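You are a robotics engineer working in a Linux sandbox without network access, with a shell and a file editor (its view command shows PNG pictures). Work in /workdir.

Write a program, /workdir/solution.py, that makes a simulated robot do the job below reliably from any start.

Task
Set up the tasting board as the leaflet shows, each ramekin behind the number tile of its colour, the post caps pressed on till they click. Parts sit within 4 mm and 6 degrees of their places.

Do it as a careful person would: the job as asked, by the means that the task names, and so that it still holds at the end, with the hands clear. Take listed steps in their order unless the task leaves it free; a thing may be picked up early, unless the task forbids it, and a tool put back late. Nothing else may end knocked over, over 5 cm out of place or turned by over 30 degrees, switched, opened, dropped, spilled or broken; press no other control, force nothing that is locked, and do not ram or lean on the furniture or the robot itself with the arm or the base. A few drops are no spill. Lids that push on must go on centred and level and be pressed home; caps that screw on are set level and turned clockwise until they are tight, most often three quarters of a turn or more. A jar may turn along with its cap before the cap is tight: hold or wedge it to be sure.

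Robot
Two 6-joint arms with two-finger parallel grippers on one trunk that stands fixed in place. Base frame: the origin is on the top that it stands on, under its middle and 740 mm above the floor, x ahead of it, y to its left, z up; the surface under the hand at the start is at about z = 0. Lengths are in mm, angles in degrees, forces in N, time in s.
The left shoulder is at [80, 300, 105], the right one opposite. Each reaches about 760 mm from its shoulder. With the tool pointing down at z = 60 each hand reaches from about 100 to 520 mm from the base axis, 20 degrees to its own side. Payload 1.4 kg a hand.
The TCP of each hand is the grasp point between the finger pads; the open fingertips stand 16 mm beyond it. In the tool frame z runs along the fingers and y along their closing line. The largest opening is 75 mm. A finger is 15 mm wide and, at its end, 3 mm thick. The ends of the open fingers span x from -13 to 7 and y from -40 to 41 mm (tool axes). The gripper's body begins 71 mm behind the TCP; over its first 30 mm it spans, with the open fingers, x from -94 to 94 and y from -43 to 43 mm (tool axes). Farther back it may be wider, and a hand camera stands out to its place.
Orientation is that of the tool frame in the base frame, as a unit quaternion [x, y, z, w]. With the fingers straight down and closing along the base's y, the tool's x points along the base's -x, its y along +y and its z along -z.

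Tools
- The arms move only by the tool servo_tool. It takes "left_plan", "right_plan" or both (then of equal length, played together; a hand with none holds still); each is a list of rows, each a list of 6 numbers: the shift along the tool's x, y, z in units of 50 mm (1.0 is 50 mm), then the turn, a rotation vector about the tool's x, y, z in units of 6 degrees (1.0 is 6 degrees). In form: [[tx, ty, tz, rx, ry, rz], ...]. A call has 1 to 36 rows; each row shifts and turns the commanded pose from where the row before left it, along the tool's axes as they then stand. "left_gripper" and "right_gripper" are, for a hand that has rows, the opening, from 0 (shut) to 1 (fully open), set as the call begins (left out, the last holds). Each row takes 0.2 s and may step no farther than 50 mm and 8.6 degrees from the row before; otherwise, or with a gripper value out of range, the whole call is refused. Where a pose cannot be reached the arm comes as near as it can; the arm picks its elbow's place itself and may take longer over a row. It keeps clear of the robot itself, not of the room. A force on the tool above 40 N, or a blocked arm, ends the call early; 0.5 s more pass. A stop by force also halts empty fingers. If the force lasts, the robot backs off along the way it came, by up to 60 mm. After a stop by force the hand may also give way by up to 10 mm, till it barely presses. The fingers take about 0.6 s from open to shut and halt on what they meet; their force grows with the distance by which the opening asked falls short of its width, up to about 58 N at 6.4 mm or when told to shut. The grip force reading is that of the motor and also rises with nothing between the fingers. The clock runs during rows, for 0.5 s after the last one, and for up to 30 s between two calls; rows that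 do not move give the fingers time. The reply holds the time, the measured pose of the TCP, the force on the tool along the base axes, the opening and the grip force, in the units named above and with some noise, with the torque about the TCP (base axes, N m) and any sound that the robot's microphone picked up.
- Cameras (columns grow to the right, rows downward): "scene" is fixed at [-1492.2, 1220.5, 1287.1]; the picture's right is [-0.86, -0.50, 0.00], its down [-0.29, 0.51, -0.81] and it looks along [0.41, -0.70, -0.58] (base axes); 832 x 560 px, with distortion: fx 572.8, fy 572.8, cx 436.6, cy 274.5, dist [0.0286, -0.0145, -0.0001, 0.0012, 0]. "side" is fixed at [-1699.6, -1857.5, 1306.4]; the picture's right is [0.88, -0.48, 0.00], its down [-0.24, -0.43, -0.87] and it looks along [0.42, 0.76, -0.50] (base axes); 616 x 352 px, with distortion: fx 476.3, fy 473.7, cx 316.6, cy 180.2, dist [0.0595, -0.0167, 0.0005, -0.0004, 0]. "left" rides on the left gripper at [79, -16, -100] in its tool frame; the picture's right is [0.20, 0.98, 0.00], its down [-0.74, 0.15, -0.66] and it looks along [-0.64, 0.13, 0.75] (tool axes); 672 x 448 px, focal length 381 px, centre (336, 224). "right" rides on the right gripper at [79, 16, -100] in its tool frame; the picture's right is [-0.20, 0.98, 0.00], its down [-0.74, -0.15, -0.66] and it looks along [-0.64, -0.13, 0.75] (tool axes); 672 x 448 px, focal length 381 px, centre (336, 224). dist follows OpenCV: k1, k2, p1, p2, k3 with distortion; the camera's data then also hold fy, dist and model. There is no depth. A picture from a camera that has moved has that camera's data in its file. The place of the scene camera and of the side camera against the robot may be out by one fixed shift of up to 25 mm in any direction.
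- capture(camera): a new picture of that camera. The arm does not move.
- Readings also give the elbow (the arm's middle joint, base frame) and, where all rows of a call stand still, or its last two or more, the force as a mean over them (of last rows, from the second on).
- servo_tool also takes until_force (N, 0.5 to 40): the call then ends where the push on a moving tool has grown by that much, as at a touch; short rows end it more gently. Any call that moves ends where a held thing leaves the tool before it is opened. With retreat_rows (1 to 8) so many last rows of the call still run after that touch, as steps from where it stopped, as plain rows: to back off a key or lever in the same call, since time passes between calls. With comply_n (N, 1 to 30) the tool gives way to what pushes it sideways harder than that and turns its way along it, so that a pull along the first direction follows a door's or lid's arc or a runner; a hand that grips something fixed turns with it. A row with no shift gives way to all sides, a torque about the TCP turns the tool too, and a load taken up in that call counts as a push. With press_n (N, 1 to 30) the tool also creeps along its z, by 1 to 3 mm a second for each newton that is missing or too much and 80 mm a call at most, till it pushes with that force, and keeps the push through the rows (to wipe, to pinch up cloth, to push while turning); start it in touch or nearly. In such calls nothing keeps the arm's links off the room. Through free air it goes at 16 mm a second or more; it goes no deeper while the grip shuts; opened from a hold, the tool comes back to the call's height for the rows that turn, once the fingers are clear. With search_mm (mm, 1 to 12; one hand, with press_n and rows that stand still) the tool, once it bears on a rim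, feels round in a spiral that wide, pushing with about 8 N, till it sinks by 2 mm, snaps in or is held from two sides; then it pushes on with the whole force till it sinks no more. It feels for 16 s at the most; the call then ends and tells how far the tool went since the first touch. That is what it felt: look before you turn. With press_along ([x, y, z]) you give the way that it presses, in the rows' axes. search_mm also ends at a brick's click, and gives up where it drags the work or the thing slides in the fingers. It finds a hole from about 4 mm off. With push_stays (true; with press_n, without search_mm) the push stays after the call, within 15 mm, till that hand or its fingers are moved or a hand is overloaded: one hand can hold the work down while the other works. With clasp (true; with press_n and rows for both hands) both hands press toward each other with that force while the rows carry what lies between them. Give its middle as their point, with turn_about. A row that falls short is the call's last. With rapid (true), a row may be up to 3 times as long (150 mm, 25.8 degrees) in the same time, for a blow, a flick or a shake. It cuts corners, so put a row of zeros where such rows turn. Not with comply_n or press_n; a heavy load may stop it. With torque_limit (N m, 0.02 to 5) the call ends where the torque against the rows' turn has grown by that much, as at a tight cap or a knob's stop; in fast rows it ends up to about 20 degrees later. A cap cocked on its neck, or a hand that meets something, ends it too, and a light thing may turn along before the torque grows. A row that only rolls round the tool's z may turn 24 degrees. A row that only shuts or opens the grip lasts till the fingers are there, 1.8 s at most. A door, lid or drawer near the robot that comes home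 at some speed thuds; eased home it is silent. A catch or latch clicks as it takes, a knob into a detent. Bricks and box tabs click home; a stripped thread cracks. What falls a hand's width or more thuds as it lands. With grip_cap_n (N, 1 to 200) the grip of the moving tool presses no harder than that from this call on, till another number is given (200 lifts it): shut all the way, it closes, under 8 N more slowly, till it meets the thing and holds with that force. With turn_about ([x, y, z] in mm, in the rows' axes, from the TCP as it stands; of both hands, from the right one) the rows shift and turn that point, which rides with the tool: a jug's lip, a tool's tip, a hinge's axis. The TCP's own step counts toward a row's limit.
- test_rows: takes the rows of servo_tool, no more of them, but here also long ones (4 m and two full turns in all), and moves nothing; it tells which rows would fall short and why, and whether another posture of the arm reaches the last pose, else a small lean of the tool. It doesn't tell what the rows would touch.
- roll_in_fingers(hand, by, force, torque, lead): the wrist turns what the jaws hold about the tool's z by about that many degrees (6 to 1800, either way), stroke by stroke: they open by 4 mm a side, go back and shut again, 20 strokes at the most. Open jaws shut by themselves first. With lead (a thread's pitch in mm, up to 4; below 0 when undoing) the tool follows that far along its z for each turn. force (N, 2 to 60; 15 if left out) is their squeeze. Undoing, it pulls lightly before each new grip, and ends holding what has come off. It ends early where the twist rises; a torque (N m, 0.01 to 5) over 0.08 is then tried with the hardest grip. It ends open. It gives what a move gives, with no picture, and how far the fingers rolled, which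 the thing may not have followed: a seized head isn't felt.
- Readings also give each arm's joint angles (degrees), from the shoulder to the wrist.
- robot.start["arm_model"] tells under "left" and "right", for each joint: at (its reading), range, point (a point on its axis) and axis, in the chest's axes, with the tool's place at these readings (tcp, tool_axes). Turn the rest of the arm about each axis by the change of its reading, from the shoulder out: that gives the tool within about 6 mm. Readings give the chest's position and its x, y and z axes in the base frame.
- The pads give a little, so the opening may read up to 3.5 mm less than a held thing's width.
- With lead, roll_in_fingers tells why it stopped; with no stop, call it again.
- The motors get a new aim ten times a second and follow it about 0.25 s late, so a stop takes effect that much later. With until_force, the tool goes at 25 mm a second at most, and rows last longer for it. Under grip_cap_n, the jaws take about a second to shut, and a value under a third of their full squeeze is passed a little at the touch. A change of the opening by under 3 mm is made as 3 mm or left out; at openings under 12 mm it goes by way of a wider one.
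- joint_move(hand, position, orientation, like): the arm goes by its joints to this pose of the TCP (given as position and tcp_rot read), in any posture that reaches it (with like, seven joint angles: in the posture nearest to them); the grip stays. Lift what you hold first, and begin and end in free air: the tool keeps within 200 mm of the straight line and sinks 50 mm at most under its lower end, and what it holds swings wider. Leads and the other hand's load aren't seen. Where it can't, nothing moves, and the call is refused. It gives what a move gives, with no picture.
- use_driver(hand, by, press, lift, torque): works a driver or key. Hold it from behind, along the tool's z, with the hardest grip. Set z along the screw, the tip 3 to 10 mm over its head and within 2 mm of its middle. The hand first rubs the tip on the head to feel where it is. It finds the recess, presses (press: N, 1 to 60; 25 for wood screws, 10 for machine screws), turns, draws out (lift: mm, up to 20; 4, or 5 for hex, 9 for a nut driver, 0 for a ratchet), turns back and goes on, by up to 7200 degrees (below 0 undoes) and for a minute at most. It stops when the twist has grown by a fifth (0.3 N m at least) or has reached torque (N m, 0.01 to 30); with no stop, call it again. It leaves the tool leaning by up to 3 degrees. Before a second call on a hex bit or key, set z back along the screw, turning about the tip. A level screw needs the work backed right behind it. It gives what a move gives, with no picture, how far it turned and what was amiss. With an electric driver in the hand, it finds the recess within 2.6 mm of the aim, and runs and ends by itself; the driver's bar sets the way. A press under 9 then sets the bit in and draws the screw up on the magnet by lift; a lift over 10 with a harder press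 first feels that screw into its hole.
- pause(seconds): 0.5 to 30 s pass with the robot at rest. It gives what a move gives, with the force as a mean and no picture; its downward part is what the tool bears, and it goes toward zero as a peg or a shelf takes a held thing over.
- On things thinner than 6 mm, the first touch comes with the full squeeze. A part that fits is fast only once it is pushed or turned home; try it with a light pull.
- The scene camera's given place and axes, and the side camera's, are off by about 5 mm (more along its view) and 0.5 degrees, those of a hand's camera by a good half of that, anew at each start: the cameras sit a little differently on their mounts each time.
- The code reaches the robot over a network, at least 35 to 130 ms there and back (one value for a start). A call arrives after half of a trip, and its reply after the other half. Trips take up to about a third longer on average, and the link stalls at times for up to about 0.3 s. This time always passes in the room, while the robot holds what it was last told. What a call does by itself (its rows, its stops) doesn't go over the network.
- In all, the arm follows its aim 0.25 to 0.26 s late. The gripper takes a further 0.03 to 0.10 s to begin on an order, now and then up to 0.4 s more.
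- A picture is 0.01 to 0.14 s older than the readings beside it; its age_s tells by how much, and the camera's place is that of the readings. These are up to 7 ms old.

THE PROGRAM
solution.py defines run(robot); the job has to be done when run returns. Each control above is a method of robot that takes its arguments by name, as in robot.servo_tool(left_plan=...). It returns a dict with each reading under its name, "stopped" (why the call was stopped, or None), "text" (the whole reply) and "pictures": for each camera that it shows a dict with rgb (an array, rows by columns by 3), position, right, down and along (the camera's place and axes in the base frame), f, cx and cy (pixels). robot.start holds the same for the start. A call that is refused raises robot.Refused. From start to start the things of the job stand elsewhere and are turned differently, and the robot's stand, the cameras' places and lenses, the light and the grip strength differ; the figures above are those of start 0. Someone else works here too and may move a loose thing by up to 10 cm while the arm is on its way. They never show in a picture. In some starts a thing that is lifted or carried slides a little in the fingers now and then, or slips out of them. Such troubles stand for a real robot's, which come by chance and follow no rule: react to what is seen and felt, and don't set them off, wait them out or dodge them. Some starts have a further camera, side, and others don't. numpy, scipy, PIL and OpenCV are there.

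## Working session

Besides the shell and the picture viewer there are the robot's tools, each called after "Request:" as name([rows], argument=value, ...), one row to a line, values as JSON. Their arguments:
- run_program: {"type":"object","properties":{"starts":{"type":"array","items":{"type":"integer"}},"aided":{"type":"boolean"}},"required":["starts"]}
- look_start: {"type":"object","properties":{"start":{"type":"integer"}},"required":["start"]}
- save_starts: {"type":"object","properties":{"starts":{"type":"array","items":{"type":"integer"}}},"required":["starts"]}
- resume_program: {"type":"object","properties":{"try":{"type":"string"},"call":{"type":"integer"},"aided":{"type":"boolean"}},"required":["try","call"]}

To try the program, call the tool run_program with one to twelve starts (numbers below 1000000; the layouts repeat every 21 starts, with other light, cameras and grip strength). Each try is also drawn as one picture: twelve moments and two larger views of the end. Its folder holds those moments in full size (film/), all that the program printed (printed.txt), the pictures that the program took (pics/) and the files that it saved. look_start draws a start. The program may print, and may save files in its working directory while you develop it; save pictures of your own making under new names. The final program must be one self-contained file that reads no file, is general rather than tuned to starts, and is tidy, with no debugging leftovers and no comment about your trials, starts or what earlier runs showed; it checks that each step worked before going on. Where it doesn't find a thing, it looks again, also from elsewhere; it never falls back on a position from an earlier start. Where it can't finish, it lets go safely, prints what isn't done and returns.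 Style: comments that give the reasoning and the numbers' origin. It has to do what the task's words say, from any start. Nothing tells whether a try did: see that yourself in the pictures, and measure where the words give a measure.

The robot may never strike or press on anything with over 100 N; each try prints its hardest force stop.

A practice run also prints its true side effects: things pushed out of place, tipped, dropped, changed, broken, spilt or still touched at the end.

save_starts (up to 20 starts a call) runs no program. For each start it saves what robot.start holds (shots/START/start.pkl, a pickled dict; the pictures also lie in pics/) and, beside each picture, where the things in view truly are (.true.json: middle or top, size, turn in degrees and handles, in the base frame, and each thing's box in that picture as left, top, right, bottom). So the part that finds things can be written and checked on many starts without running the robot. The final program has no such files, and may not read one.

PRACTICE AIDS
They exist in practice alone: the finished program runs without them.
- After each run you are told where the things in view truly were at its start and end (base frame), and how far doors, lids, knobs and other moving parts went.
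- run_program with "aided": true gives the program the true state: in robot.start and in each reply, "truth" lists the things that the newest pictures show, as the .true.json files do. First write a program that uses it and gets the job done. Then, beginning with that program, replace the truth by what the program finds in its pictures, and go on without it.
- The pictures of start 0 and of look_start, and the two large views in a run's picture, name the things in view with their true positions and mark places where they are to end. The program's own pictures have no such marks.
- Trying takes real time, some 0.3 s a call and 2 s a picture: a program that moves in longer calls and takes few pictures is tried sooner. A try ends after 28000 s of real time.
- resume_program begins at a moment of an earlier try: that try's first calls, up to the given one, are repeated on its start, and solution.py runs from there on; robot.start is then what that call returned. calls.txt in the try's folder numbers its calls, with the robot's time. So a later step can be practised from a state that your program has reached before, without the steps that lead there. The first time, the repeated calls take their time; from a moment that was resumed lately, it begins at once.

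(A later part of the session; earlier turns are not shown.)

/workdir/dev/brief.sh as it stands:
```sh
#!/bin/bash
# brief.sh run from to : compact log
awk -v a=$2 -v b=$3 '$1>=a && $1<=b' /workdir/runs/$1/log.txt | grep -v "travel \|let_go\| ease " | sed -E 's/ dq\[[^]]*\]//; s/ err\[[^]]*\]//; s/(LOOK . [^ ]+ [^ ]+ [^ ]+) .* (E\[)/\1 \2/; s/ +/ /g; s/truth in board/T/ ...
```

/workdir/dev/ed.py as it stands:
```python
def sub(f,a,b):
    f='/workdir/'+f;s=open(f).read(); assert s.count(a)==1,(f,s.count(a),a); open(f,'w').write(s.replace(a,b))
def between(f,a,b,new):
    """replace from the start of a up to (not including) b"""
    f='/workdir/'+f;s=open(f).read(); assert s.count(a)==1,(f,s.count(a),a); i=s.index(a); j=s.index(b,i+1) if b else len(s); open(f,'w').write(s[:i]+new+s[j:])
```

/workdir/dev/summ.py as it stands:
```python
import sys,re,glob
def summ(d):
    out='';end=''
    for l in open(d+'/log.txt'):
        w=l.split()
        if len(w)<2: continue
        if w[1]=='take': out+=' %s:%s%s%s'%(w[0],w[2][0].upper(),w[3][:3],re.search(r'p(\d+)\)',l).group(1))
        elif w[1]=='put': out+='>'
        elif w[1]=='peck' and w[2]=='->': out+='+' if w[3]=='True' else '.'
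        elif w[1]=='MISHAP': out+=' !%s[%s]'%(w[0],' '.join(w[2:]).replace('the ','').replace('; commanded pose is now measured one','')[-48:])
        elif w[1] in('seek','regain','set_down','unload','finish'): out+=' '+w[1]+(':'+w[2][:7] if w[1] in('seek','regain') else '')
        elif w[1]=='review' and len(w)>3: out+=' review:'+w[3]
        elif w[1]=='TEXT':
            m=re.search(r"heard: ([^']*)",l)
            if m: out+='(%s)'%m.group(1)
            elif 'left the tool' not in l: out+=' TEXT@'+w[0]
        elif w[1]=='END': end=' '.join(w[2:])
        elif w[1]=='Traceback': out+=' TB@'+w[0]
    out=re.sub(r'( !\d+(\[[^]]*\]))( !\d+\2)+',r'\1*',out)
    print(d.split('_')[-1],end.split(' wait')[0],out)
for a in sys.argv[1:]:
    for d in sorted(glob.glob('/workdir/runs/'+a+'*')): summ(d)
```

Request:
run_program(starts=[0,1,2,3,4,5,6,7,8,9,10,11], aided=true)

```text
start 0: the program ran to its end; ended at 1151 s after 573 calls; force stops 0; side effects: none; picture: runs/020_start0/film.png
truly, at the start (base frame, mm): tasting board middle [449.0, 32.0, 12.0], turned -82.0 degrees; tasting ramekin middle [483.0, 275.0, 17.0], turned -99.0 degrees; number tile middle [250.0, 114.0, 23.0], turned -98.0 degrees; tasting spoon middle [441.0, -375.0, 70.0], turned -59.0 degrees; tasting ramekin middle [398.0, 273.0, 17.0], turned -71.0 degrees; number tile middle [229.0, -28.0, 23.0], turned -98.0 degrees; tasting spoon middle [493.0, -345.0, 70.0], turned -59.0 degrees; tasting ramekin middle [460.0, 357.0, 17.0], turned -81.0 degrees; number tile middle [260.0, 185.0, 23.0], turned -98.0 degrees; tasting spoon middle [544.0, -314.0, 70.0], turned -59.0 degrees; tasting ramekin middle [333.0, 373.0, 17.0], turned -88.0 degrees; number tile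 middle [239.0, 43.0, 23.0], turned -98.0 degrees; tasting spoon middle [596.0, -284.0, 70.0], turned -59.0 degrees; rail post middle [441.0, -183.0, 49.0], turned -87.0 degrees; rail post middle [512.0, -179.0, 49.0], turned -87.0 degrees; spoon rail middle [343.0, 16.0, 6.0], turned -84.0 degrees
truly, at the end (base frame, mm): tasting board middle [449.0, 31.0, 12.0], turned -82.0 degrees; tasting ramekin middle [428.0, 144.0, 33.0], turned -121.0 degrees; number tile middle [250.0, 114.0, 23.0], turned -98.0 degrees; tasting spoon middle [505.0, 2.0, 81.0], turned -77.0 degrees; tasting ramekin middle [437.0, 69.0, 33.0], turned -107.0 degrees; number tile middle [229.0, -28.0, 23.0], turned -98.0 degrees; tasting spoon middle [517.0, -74.0, 81.0], turned -83.0 degrees; tasting ramekin middle [447.0, -6.0, 33.0], turned -133.0 degrees; number tile middle [260.0, 185.0, 23.0], turned -98.0 degrees; tasting spoon middle [541.0, -316.0, 70.0], turned -132.0 degrees; tasting ramekin middle [459.0, -83.0, 33.0], turned -140.0 degrees; number tile middle [239.0, 43.0, 23.0], turned -98.0 degrees; tasting spoon middle [485.0, 152.0, 81.0], turned -85.0 degrees; rail post middle [479.0, 193.0, 53.0], turned 7.0 degrees; rail post middle [522.0, -116.0, 53.0], turned -82.0 degrees; spoon rail middle [501.0, 39.0, 80.0], turned -82.0 degrees
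Not in place: spoon x 1, tile x 4 (the spoon isn't where it was).

start 1: the program ran to its end; ended at 300 s after 146 calls; force stops 0; side effects: none; picture: runs/020_start1/film.png
truly, at the start (base frame, mm): tasting board middle [432.0, -46.0, 12.0], turned -102.0 degrees; tasting ramekin middle [539.0, 176.0, 17.0], turned -91.0 degrees; number tile middle [300.0, 62.0, 23.0], turned -107.0 degrees; tasting spoon middle [418.0, -393.0, 70.0], turned -118.0 degrees; tasting ramekin middle [414.0, 192.0, 17.0], turned -101.0 degrees; number tile middle [258.0, -76.0, 23.0], turned -107.0 degrees; tasting spoon middle [471.0, -421.0, 70.0], turned -118.0 degrees; tasting ramekin middle [585.0, 284.0, 17.0], turned -86.0 degrees; number tile middle [321.0, 131.0, 23.0], turned -107.0 degrees; tasting spoon middle [524.0, -448.0, 70.0], turned -118.0 degrees; tasting ramekin middle [471.0, 301.0, 17.0], turned -65.0 degrees; number tile middle [279.0, -7.0, 23.0], turned -107.0 degrees; tasting spoon middle [578.0, -476.0, 70.0], turned -118.0 degrees; rail post middle [372.0, -283.0, 49.0], turned -123.0 degrees; rail post middle [432.0, -322.0, 49.0], turned -123.0 degrees; spoon rail middle [182.0, 125.0, 6.0], turned -116.0 degrees
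truly, at the end (base frame, mm): tasting board middle [433.0, -46.0, 12.0], turned -102.0 degrees; tasting ramekin middle [450.0, 67.0, 33.0], turned -103.0 degrees; number tile middle [300.0, 62.0, 23.0], turned -107.0 degrees; tasting spoon middle [418.0, -393.0, 70.0], turned -118.0 degrees; tasting ramekin middle [434.0, -7.0, 33.0], turned -122.0 degrees; number tile middle [258.0, -76.0, 23.0], turned -107.0 degrees; tasting spoon middle [471.0, -421.0, 70.0], turned -118.0 degrees; tasting ramekin middle [553.0, 124.0, 29.0], turned -91.0 degrees; number tile middle [321.0, 131.0, 23.0], turned -107.0 degrees; tasting spoon middle [524.0, -448.0, 70.0], turned -118.0 degrees; tasting ramekin middle [403.0, -156.0, 33.0], turned -122.0 degrees; number tile middle [279.0, -7.0, 23.0], turned -107.0 degrees; tasting spoon middle [578.0, -476.0, 70.0], turned -118.0 degrees; rail post middle [372.0, -283.0, 49.0], turned -123.0 degrees; rail post middle [432.0, -322.0, 49.0], turned -123.0 degrees; spoon rail middle [182.0, 125.0, 6.0], turned -116.0 degrees
Not in place: ramekin x 1, post x 2, rail x 1, cap x 2, spoon x 4, tile x 4 (no way is found to get every ramekin to its place).

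start 2: the program ran to its end; ended at 1137 s after 606 calls; force stops 0; side effects: none; picture: runs/020_start2/film.png
truly, at the start (base frame, mm): tasting board middle [428.0, -105.0, 12.0], turned -99.0 degrees; tasting ramekin middle [502.0, 129.0, 17.0], turned -128.0 degrees; number tile middle [277.0, -89.0, 23.0], turned -110.0 degrees; tasting spoon middle [200.0, -449.0, 70.0], turned -93.0 degrees; tasting ramekin middle [389.0, 138.0, 17.0], turned -101.0 degrees; number tile middle [228.0, -225.0, 23.0], turned -110.0 degrees; tasting spoon middle [259.0, -452.0, 70.0], turned -93.0 degrees; tasting ramekin middle [555.0, 237.0, 17.0], turned -104.0 degrees; number tile middle [301.0, -21.0, 23.0], turned -110.0 degrees; tasting spoon middle [319.0, -456.0, 70.0], turned -93.0 degrees; tasting ramekin middle [451.0, 243.0, 17.0], turned -106.0 degrees; number tile middle [253.0, -157.0, 23.0], turned -110.0 degrees; tasting spoon middle [379.0, -459.0, 70.0], turned -93.0 degrees; rail post middle [320.0, -370.0, 49.0], turned -94.0 degrees; rail post middle [392.0, -374.0, 49.0], turned -94.0 degrees; spoon rail middle [197.0, 84.0, 6.0], turned -103.0 degrees
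truly, at the end (base frame, mm): tasting board middle [428.0, -105.0, 12.0], turned -99.0 degrees; tasting ramekin middle [442.0, 7.0, 33.0], turned -152.0 degrees; number tile middle [392.0, 17.0, 32.0], turned -99.0 degrees; tasting spoon middle [474.0, -151.0, 81.0], turned -95.0 degrees; tasting ramekin middle [429.0, -68.0, 33.0], turned -111.0 degrees; tasting spoon middle [461.0, -226.0, 81.0], turned -100.0 degrees; tasting ramekin middle [417.0, -142.0, 33.0], turned -158.0 degrees; number tile middle [367.0, -134.0, 32.0], turned -99.0 degrees; tasting spoon middle [485.0, -76.0, 81.0], turned -94.0 degrees; tasting ramekin middle [404.0, -218.0, 33.0], turned -146.0 degrees; number tile middle [354.0, -209.0, 32.0], turned -99.0 degrees; tasting spoon middle [498.0, -1.0, 81.0], turned -94.0 degrees; rail post middle [454.0, -268.0, 53.0], turned -99.0 degrees; rail post middle [506.0, 40.0, 53.0], turned -10.0 degrees; spoon rail middle [479.0, -114.0, 80.0], turned -99.0 degrees; post cap middle [454.0, -268.0, 95.0], turned -152.0 degrees
The tasting board is set up.

start 3: the program ran to its end; ended at 369 s after 185 calls; force stops 0; side effects: flight cup2 is still touched; picture: runs/020_start3/film.png
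truly, at the start (base frame, mm): tasting board middle [471.0, 95.0, 12.0], turned -100.0 degrees; tasting ramekin middle [560.0, 329.0, 17.0], turned -100.0 degrees; number tile middle [330.0, 118.0, 23.0], turned -106.0 degrees; tasting spoon middle [293.0, -181.0, 70.0], turned -98.0 degrees; tasting ramekin middle [327.0, 297.0, 17.0], turned -133.0 degrees; number tile middle [290.0, -20.0, 23.0], turned -106.0 degrees; tasting spoon middle [352.0, -190.0, 70.0], turned -98.0 degrees; tasting ramekin middle [684.0, 395.0, 17.0], turned -110.0 degrees; number tile middle [350.0, 187.0, 23.0], turned -106.0 degrees; tasting spoon middle [412.0, -198.0, 70.0], turned -98.0 degrees; tasting ramekin middle [463.0, 431.0, 17.0], turned -66.0 degrees; number tile middle [310.0, 49.0, 23.0], turned -106.0 degrees; tasting spoon middle [471.0, -206.0, 70.0], turned -98.0 degrees; rail post middle [372.0, -100.0, 49.0], turned -104.0 degrees; rail post middle [442.0, -117.0, 49.0], turned -104.0 degrees; spoon rail middle [221.0, 81.0, 6.0], turned 72.0 degrees
truly, at the end (base frame, mm): tasting board middle [471.0, 95.0, 12.0], turned -100.0 degrees; tasting ramekin middle [485.0, 209.0, 33.0], turned -111.0 degrees; number tile middle [330.0, 118.0, 23.0], turned -106.0 degrees; tasting spoon middle [293.0, -181.0, 70.0], turned -98.0 degrees; tasting ramekin middle [472.0, 134.0, 33.0], turned -157.0 degrees; number tile middle [290.0, -20.0, 23.0], turned -106.0 degrees; tasting spoon middle [352.0, -190.0, 70.0], turned -98.0 degrees; tasting ramekin middle [688.0, 396.0, 28.0], turned -109.0 degrees; number tile middle [350.0, 187.0, 23.0], turned -106.0 degrees; tasting spoon middle [412.0, -198.0, 70.0], turned -98.0 degrees; tasting ramekin middle [446.0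, -15.0, 33.0], turned -121.0 degrees; number tile middle [310.0, 49.0, 23.0], turned -106.0 degrees; tasting spoon middle [471.0, -206.0, 70.0], turned -98.0 degrees; rail post middle [372.0, -100.0, 49.0], turned -104.0 degrees; rail post middle [442.0, -117.0, 49.0], turned -104.0 degrees; spoon rail middle [221.0, 81.0, 6.0], turned 72.0 degrees
Not in place: ramekin x 1, post x 2, rail x 1, cap x 2, spoon x 4, tile x 4 (the left arm finds no way).

start 4: the program ran to its end; ended at 1245 s after 632 calls; force stops 0; side effects: none; picture: runs/020_start4/film.png
truly, at the start (base frame, mm): tasting board middle [441.0, 168.0, 12.0], turned -98.0 degrees; tasting ramekin middle [504.0, 416.0, 17.0], turned -103.0 degrees; number tile middle [231.0, 251.0, 23.0], turned -83.0 degrees; tasting spoon middle [273.0, -109.0, 70.0], turned -128.0 degrees; tasting ramekin middle [411.0, 420.0, 17.0], turned -112.0 degrees; number tile middle [249.0, 108.0, 23.0], turned -83.0 degrees; tasting spoon middle [320.0, -147.0, 70.0], turned -128.0 degrees; tasting ramekin middle [589.0, 499.0, 17.0], turned -107.0 degrees; number tile middle [222.0, 323.0, 23.0], turned -83.0 degrees; tasting spoon middle [367.0, -184.0, 70.0], turned -128.0 degrees; tasting ramekin middle [438.0, 517.0, 17.0], turned -91.0 degrees; number tile middle [240.0, 180.0, 23.0], turned -83.0 degrees; tasting spoon middle [414.0, -221.0, 70.0], turned -128.0 degrees; rail post middle [339.0, -41.0, 49.0], turned -91.0 degrees; rail post middle [411.0, -42.0, 49.0], turned -91.0 degrees; spoon rail middle [334.0, 192.0, 6.0], turned -97.0 degrees
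truly, at the end (base frame, mm): tasting board middle [441.0, 168.0, 12.0], turned -98.0 degrees; tasting ramekin middle [450.0, 282.0, 33.0], turned -126.0 degrees; number tile middle [401.0, 289.0, 32.0], turned -98.0 degrees; tasting spoon middle [509.0, 275.0, 81.0], turned -99.0 degrees; tasting ramekin middle [441.0, 206.0, 33.0], turned -135.0 degrees; number tile middle [391.0, 214.0, 32.0], turned -98.0 degrees; tasting spoon middle [498.0, 198.0, 81.0], turned -98.0 degrees; tasting ramekin middle [429.0, 131.0, 33.0], turned -130.0 degrees; number tile middle [381.0, 137.0, 32.0], turned -98.0 degrees; tasting spoon middle [477.0, 48.0, 81.0], turned -102.0 degrees; tasting ramekin middle [419.0, 56.0, 33.0], turned -158.0 degrees; number tile middle [370.0, 63.0, 32.0], turned -98.0 degrees; tasting spoon middle [488.0, 123.0, 81.0], turned -101.0 degrees; rail post middle [514.0, 316.0, 53.0], turned -8.0 degrees; rail post middle [472.0, 6.0, 53.0], turned -98.0 degrees; spoon rail middle [493.0, 161.0, 80.0], turned -98.0 degrees
The tasting board is set up.

start 5: the program ran to its end; ended at 934 s after 481 calls; force stops 0; side effects: none; picture: runs/020_start5/film.png
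truly, at the start (base frame, mm): tasting board middle [412.0, 14.0, 12.0], turned -93.0 degrees; tasting ramekin middle [465.0, 253.0, 17.0], turned -74.0 degrees; number tile middle [226.0, -34.0, 23.0], turned -107.0 degrees; tasting spoon middle [324.0, -327.0, 70.0], turned -102.0 degrees; tasting ramekin middle [349.0, 247.0, 17.0], turned -63.0 degrees; tasting spoon middle [383.0, -340.0, 70.0], turned -102.0 degrees; tasting ramekin middle [478.0, 360.0, 17.0], turned -86.0 degrees; number tile middle [247.0, 35.0, 23.0], turned -107.0 degrees; tasting spoon middle [442.0, -352.0, 70.0], turned -102.0 degrees; tasting ramekin middle [384.0, 361.0, 17.0], turned -98.0 degrees; number tile middle [204.0, -103.0, 23.0], turned -107.0 degrees; tasting spoon middle [500.0, -365.0, 70.0], turned -102.0 degrees; rail post middle [314.0, -212.0, 49.0], turned -128.0 degrees; rail post middle [371.0, -256.0, 49.0], turned -128.0 degrees; spoon rail middle [298.0, 21.0, 6.0], turned -93.0 degrees; post cap middle [260.0, 219.0, 9.0], turned -88.0 degrees
truly, at the end (base frame, mm): tasting board middle [412.0, 14.0, 12.0], turned -93.0 degrees; tasting ramekin middle [412.0, 128.0, 33.0], turned -79.0 degrees; number tile middle [226.0, -34.0, 23.0], turned -107.0 degrees; tasting spoon middle [324.0, -327.0, 70.0], turned -102.0 degrees; tasting ramekin middle [408.0, 52.0, 33.0], turned -81.0 degrees; number tile middle [183.0, -172.0, 23.0], turned -107.0 degrees; tasting spoon middle [458.0, -104.0, 81.0], turned -93.0 degrees; tasting ramekin middle [404.0, -25.0, 33.0], turned -151.0 degrees; number tile middle [247.0, 35.0, 23.0], turned -107.0 degrees; tasting spoon middle [442.0, -352.0, 70.0], turned -102.0 degrees; tasting ramekin middle [399.0, -101.0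, 33.0], turned -161.0 degrees; number tile middle [204.0, -103.0, 23.0], turned -107.0 degrees; tasting spoon middle [510.0, 205.0, 5.0], turned -176.0 degrees; rail post middle [455.0, -145.0, 53.0], turned 177.0 degrees; rail post middle [473.0, 166.0, 53.0], turned -94.0 degrees; spoon rail middle [464.0, 11.0, 80.0], turned -93.0 degrees
Not in place: spoon x 3, tile x 4 (no way is found to get every spoon to its place).

start 6: the program ran to its end; ended at 1313 s after 665 calls; force stops 0; side effects: none; picture: runs/020_start6/film.png
truly, at the start (base frame, mm): tasting board middle [440.0, -16.0, 12.0], turned -106.0 degrees; tasting ramekin middle [526.0, 213.0, 17.0], turned -107.0 degrees; number tile middle [283.0, 86.0, 23.0], turned -107.0 degrees; tasting spoon middle [231.0, -369.0, 70.0], turned -89.0 degrees; tasting ramekin middle [433.0, 215.0, 17.0], turned -103.0 degrees; number tile middle [242.0, -52.0, 23.0], turned -107.0 degrees; tasting spoon middle [291.0, -368.0, 70.0], turned -89.0 degrees; tasting ramekin middle [631.0, 251.0, 17.0], turned -132.0 degrees; tasting spoon middle [350.0, -367.0, 70.0], turned -89.0 degrees; tasting ramekin middle [523.0, 302.0, 17.0], turned -80.0 degrees; number tile middle [262.0, 17.0, 23.0], turned -107.0 degrees; tasting spoon middle [410.0, -366.0, 70.0], turned -89.0 degrees; rail post middle [244.0, -216.0, 49.0], turned -92.0 degrees; rail post middle [316.0, -218.0, 49.0], turned -92.0 degrees; spoon rail middle [325.0, 12.0, 6.0], turned -100.0 degrees; post cap middle [319.0, 239.0, 9.0], turned -133.0 degrees
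truly, at the end (base frame, mm): tasting board middle [440.0, -16.0, 12.0], turned -106.0 degrees; tasting ramekin middle [465.0, 95.0, 33.0], turned -124.0 degrees; number tile middle [416.0, 109.0, 32.0], turned -107.0 degrees; tasting spoon middle [459.0, -139.0, 81.0], turned -104.0 degrees; tasting ramekin middle [445.0, 22.0, 33.0], turned -118.0 degrees; number tile middle [396.0, 35.0, 32.0], turned -106.0 degrees; tasting spoon middle [480.0, -66.0, 81.0], turned -101.0 degrees; tasting ramekin middle [425.0, -51.0, 33.0], turned -177.0 degrees; number tile middle [376.0, -38.0, 32.0], turned -106.0 degrees; tasting spoon middle [521.0, 79.0, 81.0], turned -109.0 degrees; tasting ramekin middle [404.0, -125.0, 33.0], turned -127.0 degrees; number tile middle [354.0, -111.0, 32.0], turned -106.0 degrees; tasting spoon middle [500.0, 7.0, 81.0], turned -104.0 degrees; rail post middle [532.0, 120.0, 53.0], turned -15.0 degrees; rail post middle [449.0, -181.0, 53.0], turned -106.0 degrees; spoon rail middle [490.0, -30.0, 80.0], turned -105.0 degrees
The tasting board is set up.

start 7: the program ran to its end; ended at 1180 s after 601 calls; force stops 0; side effects: none; picture: runs/020_start7/film.png
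truly, at the start (base frame, mm): tasting board middle [334.0, -21.0, 12.0], turned -92.0 degrees; tasting ramekin middle [390.0, 204.0, 17.0], turned -92.0 degrees; number tile middle [210.0, 0.0, 23.0], turned -98.0 degrees; tasting spoon middle [339.0, -400.0, 70.0], turned -86.0 degrees; tasting ramekin middle [301.0, 211.0, 17.0], turned -94.0 degrees; number tile middle [190.0, -143.0, 23.0], turned -98.0 degrees; tasting spoon middle [399.0, -395.0, 70.0], turned -86.0 degrees; tasting ramekin middle [434.0, 309.0, 17.0], turned -66.0 degrees; number tile middle [220.0, 71.0, 23.0], turned -98.0 degrees; tasting spoon middle [459.0, -391.0, 70.0], turned -86.0 degrees; tasting ramekin middle [285.0, 300.0, 17.0], turned -85.0 degrees; number tile middle [200.0, -71.0, 23.0], turned -98.0 degrees; tasting spoon middle [519.0, -386.0, 70.0], turned -86.0 degrees; rail post middle [335.0, -293.0, 49.0], turned -96.0 degrees; rail post middle [406.0, -301.0, 49.0], turned -96.0 degrees; spoon rail middle [108.0, -41.0, 6.0], turned 95.0 degrees
truly, at the end (base frame, mm): tasting board middle [334.0, -21.0, 12.0], turned -92.0 degrees; tasting ramekin middle [332.0, 94.0, 33.0], turned -110.0 degrees; number tile middle [283.0, 96.0, 32.0], turned -92.0 degrees; tasting spoon middle [384.0, -61.0, 81.0], turned -91.0 degrees; tasting ramekin middle [329.0, 18.0, 33.0], turned -127.0 degrees; number tile middle [279.0, 19.0, 32.0], turned -92.0 degrees; tasting spoon middle [381.0, -136.0, 81.0], turned -91.0 degrees; tasting ramekin middle [326.0, -58.0, 33.0], turned -113.0 degrees; number tile middle [276.0, -57.0, 32.0], turned -92.0 degrees; tasting spoon middle [387.0, 16.0, 81.0], turned -90.0 degrees; tasting ramekin middle [323.0, -134.0, 33.0], turned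 -165.0 degrees; number tile middle [274.0, -132.0, 32.0], turned -93.0 degrees; tasting spoon middle [390.0, 91.0, 81.0], turned -91.0 degrees; rail post middle [380.0, -178.0, 53.0], turned -92.0 degrees; rail post middle [392.0, 133.0, 53.0], turned -2.0 degrees; spoon rail middle [385.0, -22.0, 80.0], turned 88.0 degrees
The tasting board is set up.

start 8: the program ran to its end; ended at 1596 s after 848 calls; force stops 1, the hardest at 40 N; side effects: none; picture: runs/020_start8/film.png
truly, at the start (base frame, mm): tasting board middle [362.0, 23.0, 12.0], turned -90.0 degrees; tasting ramekin middle [414.0, 266.0, 17.0], turned -92.0 degrees; number tile middle [201.0, 26.0, 23.0], turned -94.0 degrees; tasting spoon middle [255.0, -367.0, 70.0], turned -63.0 degrees; tasting ramekin middle [334.0, 273.0, 17.0], turned -115.0 degrees; number tile middle [191.0, -118.0, 23.0], turned -94.0 degrees; tasting spoon middle [310.0, -341.0, 70.0], turned -63.0 degrees; tasting ramekin middle [513.0, 350.0, 17.0], turned -124.0 degrees; number tile middle [205.0, 98.0, 23.0], turned -94.0 degrees; tasting spoon middle [363.0, -312.0, 70.0], turned -63.0 degrees; tasting ramekin middle [411.0, 363.0, 17.0], turned -62.0 degrees; number tile middle [196.0, -46.0, 23.0], turned -94.0 degrees; tasting spoon middle [417.0, -288.0, 70.0], turned -3.0 degrees; rail post middle [283.0, -205.0, 49.0], turned -94.0 degrees; rail post middle [355.0, -209.0, 49.0], turned -94.0 degrees; spoon rail middle [249.0, 64.0, 6.0], turned -93.0 degrees
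truly, at the end (base frame, mm): tasting board middle [362.0, 23.0, 12.0], turned -90.0 degrees; tasting ramekin middle [356.0, 138.0, 33.0], turned -117.0 degrees; number tile middle [306.0, 138.0, 32.0], turned -90.0 degrees; tasting spoon middle [414.0, -90.0, 81.0], turned -90.0 degrees; tasting ramekin middle [356.0, 62.0, 33.0], turned -160.0 degrees; number tile middle [306.0, 61.0, 32.0], turned -90.0 degrees; tasting spoon middle [415.0, -15.0, 81.0], turned -92.0 degrees; tasting ramekin middle [356.0, -14.0, 33.0], turned -169.0 degrees; number tile middle [306.0, -14.0, 32.0], turned -91.0 degrees; tasting spoon middle [415.0, 136.0, 81.0], turned -91.0 degrees; tasting ramekin middle [356.0, -90.0, 33.0], turned -137.0 degrees; number tile middle [306.0, -90.0, 32.0], turned -90.0 degrees; tasting spoon middle [415.0, 62.0, 81.0], turned 86.0 degrees; rail post middle [415.0, 179.0, 53.0], turned 0.0 degrees; rail post middle [414.0, -133.0, 53.0], turned -90.0 degrees; spoon rail middle [414.0, 23.0, 80.0], turned -90.0 degrees
The tasting board is set up.

start 9: the program ran to its end; ended at 1486 s after 738 calls; force stops 0; side effects: none; picture: runs/020_start9/film.png
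truly, at the start (base frame, mm): tasting board middle [444.0, 54.0, 12.0], turned -77.0 degrees; tasting ramekin middle [436.0, 287.0, 17.0], turned -79.0 degrees; number tile middle [256.0, -20.0, 23.0], turned -85.0 degrees; tasting spoon middle [357.0, -388.0, 70.0], turned -50.0 degrees; tasting ramekin middle [352.0, 274.0, 17.0], turned -73.0 degrees; number tile middle [270.0, -163.0, 23.0], turned -85.0 degrees; tasting spoon middle [403.0, -349.0, 70.0], turned -50.0 degrees; tasting ramekin middle [479.0, 381.0, 17.0], turned -86.0 degrees; number tile middle [249.0, 52.0, 23.0], turned -85.0 degrees; tasting spoon middle [449.0, -310.0, 70.0], turned -50.0 degrees; tasting ramekin middle [311.0, 379.0, 17.0], turned -82.0 degrees; number tile middle [263.0, -91.0, 23.0], turned -85.0 degrees; tasting spoon middle [494.0, -271.0, 70.0], turned -50.0 degrees; rail post middle [423.0, -195.0, 49.0], turned -97.0 degrees; rail post middle [495.0, -203.0, 49.0], turned -97.0 degrees; spoon rail middle [309.0, 14.0, 6.0], turned -77.0 degrees
truly, at the end (base frame, mm): tasting board middle [444.0, 54.0, 12.0], turned -77.0 degrees; tasting ramekin middle [413.0, 164.0, 33.0], turned -68.0 degrees; number tile middle [256.0, -20.0, 23.0], turned -85.0 degrees; tasting spoon middle [519.0, -47.0, 81.0], turned -73.0 degrees; tasting ramekin middle [429.0, 90.0, 33.0], turned -105.0 degrees; number tile middle [270.0, -163.0, 23.0], turned -85.0 degrees; tasting spoon middle [503.0, 28.0, 81.0], turned -71.0 degrees; tasting ramekin middle [447.0, 16.0, 33.0], turned -117.0 degrees; number tile middle [249.0, 52.0, 23.0], turned -85.0 degrees; tasting spoon middle [475.0, -391.0, 4.0], turned 120.0 degrees; tasting ramekin middle [462.0, -58.0, 33.0], turned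 -148.0 degrees; number tile middle [263.0, -91.0, 23.0], turned -85.0 degrees; tasting spoon middle [494.0, -272.0, 70.0], turned -50.0 degrees; rail post middle [460.0, 218.0, 53.0], turned 12.0 degrees; rail post middle [528.0, -87.0, 53.0], turned -78.0 degrees; spoon rail middle [493.0, 65.0, 80.0], turned -77.0 degrees
Not in place: spoon x 2, tile x 4 (no way is found to get every spoon to its place).

start 10: the program ran to its end; ended at 1539 s after 673 calls; force stops 0; side effects: none; picture: runs/020_start10/film.png
truly, at the start (base frame, mm): tasting board middle [445.0, -30.0, 12.0], turned -91.0 degrees; tasting ramekin middle [502.0, 216.0, 17.0], turned -91.0 degrees; number tile middle [244.0, 73.0, 23.0], turned -88.0 degrees; tasting spoon middle [417.0, -370.0, 70.0], turned -105.0 degrees; tasting ramekin middle [414.0, 206.0, 17.0], turned 144.0 degrees; number tile middle [248.0, -71.0, 23.0], turned -88.0 degrees; tasting spoon middle [475.0, -386.0, 70.0], turned -105.0 degrees; tasting ramekin middle [525.0, 305.0, 17.0], turned -92.0 degrees; number tile middle [242.0, 145.0, 23.0], turned -88.0 degrees; tasting spoon middle [533.0, -401.0, 70.0], turned -105.0 degrees; tasting ramekin middle [377.0, 326.0, 17.0], turned -81.0 degrees; number tile middle [246.0, 1.0, 23.0], turned -88.0 degrees; tasting spoon middle [590.0, -417.0, 70.0], turned -105.0 degrees; rail post middle [332.0, -269.0, 49.0], turned -99.0 degrees; rail post middle [403.0, -280.0, 49.0], turned -99.0 degrees; spoon rail middle [318.0, -30.0, 6.0], turned -99.0 degrees
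truly, at the end (base frame, mm): tasting board middle [445.0, -30.0, 12.0], turned -91.0 degrees; tasting ramekin middle [439.0, 85.0, 33.0], turned -105.0 degrees; number tile middle [244.0, 73.0, 23.0], turned -88.0 degrees; tasting spoon middle [417.0, -370.0, 70.0], turned -105.0 degrees; tasting ramekin middle [439.0, 8.0, 33.0], turned 124.0 degrees; number tile middle [248.0, -71.0, 23.0], turned -88.0 degrees; tasting spoon middle [475.0, -386.0, 70.0], turned -105.0 degrees; tasting ramekin middle [439.0, -67.0, 33.0], turned -137.0 degrees; number tile middle [242.0, 145.0, 23.0], turned -88.0 degrees; tasting spoon middle [533.0, -401.0, 70.0], turned -105.0 degrees; tasting ramekin middle [439.0, -144.0, 33.0], turned -127.0 degrees; number tile middle [246.0, 1.0, 23.0], turned -88.0 degrees; tasting spoon middle [590.0, -417.0, 70.0], turned -105.0 degrees; rail post middle [499.0, 125.0, 53.0], turned 0.0 degrees; rail post middle [496.0, -187.0, 53.0], turned -90.0 degrees; spoon rail middle [290.0, -177.0, 12.0], turned -99.0 degrees
Not in place: rail x 1, cap x 2, spoon x 4, tile x 4 (the left arm stopped: row 2 steps farther than a row can; nothing moved).

start 11: the program ran to its end; ended at 1337 s after 671 calls; force stops 0; side effects: none; picture: runs/020_start11/film.png
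truly, at the start (base frame, mm): tasting board middle [425.0, 42.0, 12.0], turned -78.0 degrees; tasting ramekin middle [413.0, 279.0, 17.0], turned -93.0 degrees; number tile middle [227.0, 48.0, 23.0], turned -99.0 degrees; tasting spoon middle [344.0, -341.0, 70.0], turned -91.0 degrees; tasting ramekin middle [295.0, 244.0, 17.0], turned -67.0 degrees; number tile middle [204.0, -95.0, 23.0], turned -99.0 degrees; tasting spoon middle [404.0, -342.0, 70.0], turned -91.0 degrees; tasting ramekin middle [489.0, 387.0, 17.0], turned -98.0 degrees; number tile middle [239.0, 119.0, 23.0], turned -99.0 degrees; tasting spoon middle [464.0, -342.0, 70.0], turned -91.0 degrees; tasting ramekin middle [351.0, 351.0, 17.0], turned -63.0 degrees; number tile middle [216.0, -23.0, 23.0], turned -99.0 degrees; tasting spoon middle [524.0, -343.0, 70.0], turned -91.0 degrees; rail post middle [424.0, -249.0, 49.0], turned -63.0 degrees; rail post middle [488.0, -216.0, 49.0], turned -63.0 degrees; spoon rail middle [325.0, -1.0, 6.0], turned -79.0 degrees
truly, at the end (base frame, mm): tasting board middle [425.0, 42.0, 12.0], turned -78.0 degrees; tasting ramekin middle [394.0, 153.0, 33.0], turned -126.0 degrees; number tile middle [346.0, 141.0, 32.0], turned -78.0 degrees; tasting spoon middle [483.0, 16.0, 81.0], turned -72.0 degrees; tasting ramekin middle [410.0, 78.0, 33.0], turned -85.0 degrees; number tile middle [362.0, 67.0, 32.0], turned -78.0 degrees; tasting spoon middle [501.0, -58.0, 81.0], turned -74.0 degrees; tasting ramekin middle [426.0, 4.0, 33.0], turned -146.0 degrees; number tile middle [378.0, -7.0, 32.0], turned -78.0 degrees; tasting spoon middle [451.0, 164.0, 81.0], turned -76.0 degrees; tasting ramekin middle [443.0, -70.0, 33.0], turned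 -126.0 degrees; number tile middle [394.0, -81.0, 32.0], turned -77.0 degrees; tasting spoon middle [467.0, 91.0, 81.0], turned -75.0 degrees; rail post middle [443.0, 206.0, 53.0], turned 12.0 degrees; rail post middle [509.0, -99.0, 53.0], turned -78.0 degrees; spoon rail middle [475.0, 54.0, 80.0], turned -78.0 degrees
The tasting board is set up.
```

```bash
cd /workdir && python3 dev/summ.py 020
```

```text
start0 t=1151 real=2038  30:Lram12>+ 57:Lram11>.+ 83:Lram23>+ 106:Lram35>+ 129:Rpos24>+ 155:Rpos12> 174:Lpos54>+ 207:Lrai35>.+ 253:Lcap19>+(snap) 282:Rcap39>+(snap) 319:Rspo50>++ 352:Rspo45 !364[fingers missed spoon] regain:spoon 368:Rspo45>++ 405:Rspo60>++ regain:spoon 449:Lspo50>++ 489:Rspo60 !492[spoon isn't where it was] regain:spoon 498:Rspo55 !501[spoon isn't where it was] regain:spoon 507:Rspo60 !510[spoon isn't where it was] regain:spoon 516:Rspo55 !519[spoon isn't where it was] regain:spoon 525:Rspo60 !528[spoon isn't where it was] regain:spoon 534:Rspo55 !537[spoon isn't where it was] regain:spoon 543:Rspo59 !546[spoon isn't where it was] regain:spoon 552:Rspo54 !555[spoon isn't where it was] regain:spoon 559:Rspo59 !562[spoon isn't where it was] regain:spoon 568:Rspo55 !571[spoon isn't where it was] finish
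start1 t=300 real=549  30:Lram18>+ 61:Lram18>+ 87:Lram30 !90[ramekin isn't where it was] regain:ramekin seek:ramekin 90:Lram41>...+ 127:Lram23> !140[opped in row 7 (left hand): held thing left tool] seek:ramekin !144[o way is found to get every ramekin to its place]* finish
start10 t=1539 real=3058  30:Lram12>+ 56:Lram17>..+ 89:Lram29>+ 118:Lram41>+ 144:Rpos12>+ 176:Lpos54>+ 209:Rrai35>................+ !437[rail doesn't go all way down] unload> !440[right arm finds no way] unload>.......... !567[right arm can't reach] unload set_down seek:rail !594[rail can't be found] seek:rail !612[rail can't be found] seek:rail !630[rail can't be found] seek:rail !636[ow 2 steps farther than a row can; nothing moved] seek:rail !638[ow 2 steps farther than a row can; nothing moved] seek:rail !642[ow 2 steps farther than a row can; nothing moved] seek:rail TEXT@658 !661[rail can't be found] seek:rail !665[ow 2 steps farther than a row can; nothing moved] finish !665[ow 2 steps farther than a row can; nothing moved]*
start11 t=1337 real=2605  36:Lram11>+ 64:Lram12>+ 87:Lram17>.+ 114:Lram29>+ 138:Rpos23>.+ 171:Lpos53>+ 201:Lrai36>+ 227:Lcap14>+(snap) 259:Rcap29>+(snap) 295:Rspo45>...++ 365:Rspo49>++ 408:Rspo59>++ 452:Lspo45>++ 492:Rspo59>++ 532:Ltil10>+ 564:Rtil10>.+ 597:Ltil10>+ 627:Ltil15>..+ review:True finish
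start2 t=1137 real=2209  30:Lram18>+ 56:Lram24>+ 79:Lram36>+ 102:Lram41>+ 126:Rpos12>+ 154:Rpos42>+ 190:Rrai30>+ 215:Rcap9>+(snap) 247:Lcap34>+(snap) 279:Rspo30>++ 319:Rspo34>++ 366:Rspo44>...++ 439:Rspo59>++ 477:Ltil9>+ 507:Rtil10>+ 540:Rtil10>+ 568:Rtil10>+ review:True finish
start3 t=369 real=704  32:Lram11>+ 57:Lram24>+ 82:Lram23>+ 105:Lram47> !116[left arm finds no way] unload> !117[left arm finds no way] unload> !118[left arm finds no way] unload> 129:Lram47> !139[left arm finds no way] unload> !141[left arm finds no way] unload> !142[left arm finds no way] unload> 153:Lram47> !163[left arm finds no way] unload> !164[left arm finds no way] unload> !165[left arm finds no way] unload> 176:Lram47> !183[left arm finds no way] unload> !184[left arm finds no way] finish set_down !184[left arm finds no way] set_down !184[left arm finds no way] set_down !184[left arm finds no way]
start4 t=1245 real=2419  30:Lram11>.+ 63:Lram11>.+ 87:Lram12>+ 111:Lram29>+ 138:Lpos18>+ 169:Lpos24>+ 197:Lrai36>+ 223:Lcap14>+(snap) 255:Lcap29>+(snap) 289:Lspo35>...+..+ 362:Lspo35>++ 401:Lspo50>++ 437:Lspo60>++ 475:Ltil10>+ 508:Ltil10>.+ 545:Ltil10>+ 574:Ltil0 TEXT@583>.+ review:True finish
start5 t=934 real=1774  36:Lram12>+ 64:Lram11> !75[opped in row 6 (left hand): held thing left tool] seek:ramekin 79:Lram11>+ 114:Lram6>+ 138:Lram24>.+ 172:Rpos11>.+ 210:Lpos54>.+ 245:Rrai35>..+ 304:Lcap14>+(snap) 332:Rcap24>+(snap) 367:Rspo35>++ 410:Rspo45>++ 450:Lspo50>(thud) !471[opped in row 1 (left hand): held thing left tool] seek:spoon !479[no way is found to get every spoon to its place] regain:spoon seek:spoon !479[no way is found to get every spoon to its place]* finish
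start6 t=1313 real=2520  36:Lram11>+ 61:Lram17>+ 86:Lram35>+ 112:Lram35> !125[left arm finds no way] unload> !126[left arm finds no way] unload> !127[left arm finds no way] unload> 138:Lram30> !150[left arm finds no way] unload> !151[left arm finds no way] unload>+ 168:Rpos12>+ 195:Lpos36>+ 225:Rrai36>+ 251:Lcap24>+(snap) 285:Rcap39>+(snap) 317:Rspo35>++ 361:Lspo60>++ 402:Rspo35>.++ 443:Rspo50>+.+ 480:Rspo60>++ 523:Ltil10>+ 555:Ltil10>.+ 594:Ltil15>+ 625:Rtil10>+ review:True finish
start7 t=1180 real=2291  30:Lram11>+ 56:Lram12>+ 83:Lram11>+ 111:Lram17 !114[ramekin isn't where it was] regain:ramekin seek:ramekin 114:Lram24>+ 139:Rpos12>+ 168:Rpos42>+ 194:Lrai18>+ !225[rail doesn't go all way down] unload>+ 252:Lcap4>+(snap) 282:Rcap24>+(snap) 312:Rspo30>++ 346:Rspo34>++ 383:Rspo44>++ 418:Rspo59>+....+ 476:Ltil10>+ 503:Rtil10>+ 532:Rtil10>+ 557:Ltil5>.+ review:True finish
start8 t=1596 real=3121  30:Lram12 !34[ramekin isn't where it was] regain:ramekin seek:ramekin 34:Lram12>+ 58:Lram11>+ 81:Lram6>+ 103:Lram18>+ 126:Rpos12>+ 154:Lpos36>.................. !293[post doesn't go in] unload>...+ 330:Lrai24>.+ TEXT@374 !374[its limit at 40 N (readings are from after stop)] TEXT@375 unload TEXT@376 TEXT@377> TEXT@378 TEXT@380 TEXT@381 TEXT@383 TEXT@385 TEXT@386 TEXT@387 TEXT@388 TEXT@389 TEXT@390 TEXT@391 TEXT@392 TEXT@393 TEXT@394. TEXT@395 TEXT@396 TEXT@397 TEXT@398 TEXT@399 TEXT@400 TEXT@401 TEXT@402 TEXT@403 TEXT@404 TEXT@405+ TEXT@406 TEXT@407 TEXT@408 TEXT@410 TEXT@411 TEXT@412 413:Lcap9 TEXT@414 TEXT@415 TEXT@417 TEXT@419 TEXT@420 TEXT@421 TEXT@422 TEXT@423 TEXT@424> TEXT@425 TEXT@427 TEXT@428 TEXT@429 TEXT@431 TEXT@433 TEXT@434 TEXT@435 TEXT@436 TEXT@437 TEXT@438 TEXT@439 TEXT@440 TEXT@441 TEXT@442+ TEXT@443 TEXT@444 TEXT@445(snap) TEXT@447 TEXT@448 TEXT@449 TEXT@451 TEXT@452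 TEXT@453 454:Rcap19 TEXT@455 TEXT@456 TEXT@458 TEXT@460 TEXT@461 TEXT@462 TEXT@463> TEXT@464 TEXT@466 TEXT@468 TEXT@470 TEXT@471+ TEXT@472 TEXT@473 TEXT@474(snap) TEXT@476 TEXT@477 TEXT@478 TEXT@480 TEXT@481 TEXT@482 483:Lspo64 TEXT@484 TEXT@485 TEXT@486 TEXT@488 TEXT@489 TEXT@491 TEXT@492 TEXT@493 TEXT@494 TEXT@495> TEXT@496 TEXT@498 TEXT@500 TEXT@502 TEXT@503 TEXT@504 TEXT@505 TEXT@506 TEXT@507 TEXT@508 TEXT@509 TEXT@510 TEXT@511+ TEXT@512 TEXT@514 TEXT@516 TEXT@517 TEXT@518 TEXT@519+ TEXT@520 TEXT@521 TEXT@522 TEXT@524 TEXT@525 TEXT@526 527:Rspo45 TEXT@528 TEXT@529 TEXT@531 TEXT@533 TEXT@534 TEXT@535 TEXT@536> TEXT@537 TEXT@539 TEXT@540 TEXT@541 TEXT@543 TEXT@545 TEXT@546 TEXT@547 TEXT@548 TEXT@549 TEXT@550+ TEXT@551 TEXT@553 TEXT@555 TEXT@556+ TEXT@557 TEXT@558 TEXT@559 TEXT@561 TEXT@562 TEXT@563 564:Rspo30 TEXT@565 TEXT@566 TEXT@568 TEXT@570 TEXT@571 TEXT@572 TEXT@573 TEXT@574 TEXT@575> TEXT@576 TEXT@578 TEXT@580 TEXT@582 TEXT@583 TEXT@584 TEXT@585 TEXT@586 TEXT@587+ TEXT@588 TEXT@590 TEXT@592 TEXT@593 TEXT@594+ TEXT@595 TEXT@596 TEXT@597 TEXT@599 TEXT@600 TEXT@601 602:Rspo39 TEXT@603 TEXT@605 TEXT@607 TEXT@608 TEXT@609 TEXT@610 TEXT@611> TEXT@612 TEXT@613 TEXT@615 TEXT@616 TEXT@617 TEXT@619 TEXT@621 TEXT@622 TEXT@623 TEXT@624 TEXT@625 TEXT@626+ TEXT@627 TEXT@629 TEXT@631 TEXT@632+ TEXT@633 TEXT@634 TEXT@635 TEXT@637 TEXT@638 TEXT@639 640:Ltil9 TEXT@641 TEXT@642 TEXT@643 TEXT@645 TEXT@647 TEXT@648 TEXT@649 TEXT@650 TEXT@651 TEXT@652> TEXT@653 TEXT@655 TEXT@657 TEXT@659 TEXT@660+ TEXT@661 TEXT@662 TEXT@663 TEXT@665 TEXT@666 TEXT@667 668:Rtil10 TEXT@669 TEXT@670 TEXT@672 TEXT@673 TEXT@675 TEXT@676 TEXT@677 TEXT@678 TEXT@679> TEXT@680 TEXT@682 TEXT@684 TEXT@686 TEXT@687 TEXT@688+ TEXT@689 TEXT@690 TEXT@691 TEXT@693 TEXT@694 TEXT@695 696:Ltil9 TEXT@697 TEXT@699 TEXT@701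 TEXT@702 TEXT@703 TEXT@704 TEXT@705> TEXT@706 TEXT@707 TEXT@709 TEXT@711 TEXT@713 TEXT@714 TEXT@715 TEXT@716 TEXT@717 TEXT@718. TEXT@719 TEXT@720. TEXT@721 TEXT@722 TEXT@723 TEXT@724 TEXT@725. TEXT@726 TEXT@728 TEXT@730 TEXT@731 TEXT@732. TEXT@733 TEXT@734 TEXT@735 TEXT@736 TEXT@737+ TEXT@738 TEXT@739 TEXT@740 TEXT@742 TEXT@743 TEXT@744 745:Rtil10 TEXT@746 TEXT@747 TEXT@749 TEXT@750 TEXT@752 TEXT@753 TEXT@754 TEXT@755 TEXT@756 TEXT@757> TEXT@758 TEXT@760 TEXT@762 TEXT@764 TEXT@765 TEXT@766 TEXT@767 TEXT@768 TEXT@769 TEXT@770 TEXT@771+ TEXT@772 TEXT@773 TEXT@774 TEXT@776 TEXT@777 TEXT@778 TEXT@780 TEXT@782 TEXT@784 TEXT@786 TEXT@788 review:False 789:Lspo30 TEXT@790 TEXT@791 TEXT@793 TEXT@795 TEXT@796 TEXT@797 TEXT@798 TEXT@799 TEXT@800> TEXT@801 TEXT@803 TEXT@805 TEXT@807 TEXT@808 TEXT@809 TEXT@810 TEXT@811 TEXT@812 TEXT@813 TEXT@814 TEXT@815 TEXT@816. TEXT@817 TEXT@818 TEXT@819 TEXT@820 TEXT@821+ TEXT@822 TEXT@824 TEXT@826 TEXT@827 TEXT@828 TEXT@829 TEXT@830+ TEXT@831 TEXT@832 TEXT@833 TEXT@835 TEXT@836 TEXT@837 TEXT@839 TEXT@841 TEXT@843 TEXT@845 review:True finish TEXT@847 TEXT@848
start9 t=1486 real=3338  32:Lram12 !36[ramekin isn't where it was] regain:ramekin seek:ramekin 36:Lram11>+ 62:Lram17> !72[left arm finds no way] unload> !73[left arm finds no way] unload> !74[left arm finds no way] unload> 85:Lram30>+ 109:Lram11> !118[left arm finds no way] unload> !119[left arm finds no way] unload> !120[left arm finds no way] unload> 131:Lram30>+ 155:Lram23>.+ 184:Rpos30>..+ 224:Rpos12> 242:Lpos42>+ 275:Lrai30>+ 311:Lcap14>+(snap) 344:Rcap29>+(snap) 376:Rspo45>++ 423:Rspo55>....++ 484:Rspo60>+.................. !646[spoon doesn't go in] unload> !659[right arm can't reach] unload>..+ !705[spoon doesn't go all way down] unload>+ regain:spoon seek:spoon !736[no way is found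 to get every spoon to its place] regain:spoon seek:spoon !736[no way is found to get every spoon to its place]* finish
```

```bash
cd /workdir && grep -h TEXT runs/020_start8/log.txt | head -4 | cut -c1-330; grep -h TEXT runs/020_start4/log.txt runs/020_start10/log.txt | grep -v snap | cut -c1-250; dev/brief.sh 020_start8 362 378 120; python3 - <<'EOF'
import sys; sys.path.insert(0,'dev')
from ed import *
sub('dev/summ.py',"    print(d.split('_')","    out=re.sub(r'( TEXT@\\d+)(.*)',lambda m:m.group(1)+re.sub(r' TEXT@\\d+','',m.group(2)),out)\n    print(d.split('_')")
EOF
```

```text
374   TEXT stopped in row 3 (left hand): the force on the tool passed its limit at 40 N (the readings are from after the stop); the commanded pose is now the measured one ['stops so far: 1, the hardest at 40 N', 'stopped in row 3 (left hand): the force on the tool passed its limit at 40 N (the readings are from after the stop); 
375 TEXT None ['stops so far: 1, the hardest at 40 N']
376   TEXT None ['stops so far: 1, the hardest at 40 N']
377   TEXT None ['stops so far: 1, the hardest at 40 N']
583   TEXT None ["left hand out of reach, approached as far as the arm can: row 2 (row 2: the arm would meet the robot's body; short by 6.0 mm and 2.0 degrees)"]
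658     TEXT None ['left hand out of reach, approached as far as the arm can: row 18 (row 18: joint 1 at its end (1 is at the shoulder); short by 20.0 mm and 4.0 degrees)']
362 l follow n1 F [ 0 1 -1] E[4.14 0.33 28.78 | 0.92 -2.55 -0.41]
363 l follow n1 F [-3 3 -3] E[-1.99 -0.55 27.29 | 0.71 -1.94 -0.24]
364 l follow n1 F [-2 2 -3] E[0.29 -0.72 29.26 | 0.69 -1.38 -0.28]
365 l follow n1 F [ 3 -1 0] E[0.68 1.35 29.63 | 1.12 -1.42 0.16]
366 l follow n1 F [-4 2 -4] E[0.39 1.42 29.29 | 1.11 -1.37 -0.04]
367 l follow n1 F [ 0 0 -1] E[0.70 -0.88 29.43 | 0.55 -1.54 0.02]
368 l follow n1 F [ 0 0 -1] E[1.26 0.38 29.53 | 1.04 -1.41 -0.16]
369 l follow n1 F [-1 1 -3] E[-1.53 0.18 28.89 | 0.97 -0.72 0.25]
369 peck left rail at[ 0. 52. 74.] 22
370 l follow n1 F [-5 2 2] E[1.98 0.43 15.34 | -0.77 -0.93 0.09]
370 peck -> True
371 l follow n2 F [10 -4 5] E[5.69 1.45 13.18 | 1.10 -1.98 -0.36]
372 l push 4 F [-10 6 2] E[4.98 0.91 10.98 | 0.82 -1.97 -0.27]
373 l push 9 F [ 0 0 14] E[3.99 0.33 10.05 | 0.51 -1.90 -0.01]
374 TEXT stopped in row 3 (left hand): the force on the tool passed its limit at 40 N (the readings are from after the s
374 TROUBLE the left arm stopped: stopped in row 3 (left hand): the force on the tool passed its limit at 40 N (the read
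374 MISHAP the left arm stopped: stopped in row 3 (left hand): the force on the tool passed its limit at 40 N (the readi
375 TEXT None ['stops so far: 1, the hardest at 40 N']
375 l grip (0, 60) -> 22.9 F [1 0 2] 
375 unload left rail
376 TEXT None ['stops so far: 1, the hardest at 40 N']
376 l follow n3 F [-10 7 -5] 
377 TEXT None ['stops so far: 1, the hardest at 40 N']
377 put left rail at[ 0. 52. 74.]
378 TEXT None ['stops so far: 1, the hardest at 40 N']
378 l follow n1 F [ 0 0 -1] E[4.80 -1.81 33.20 | -0.21 -0.31 -0.39]
```

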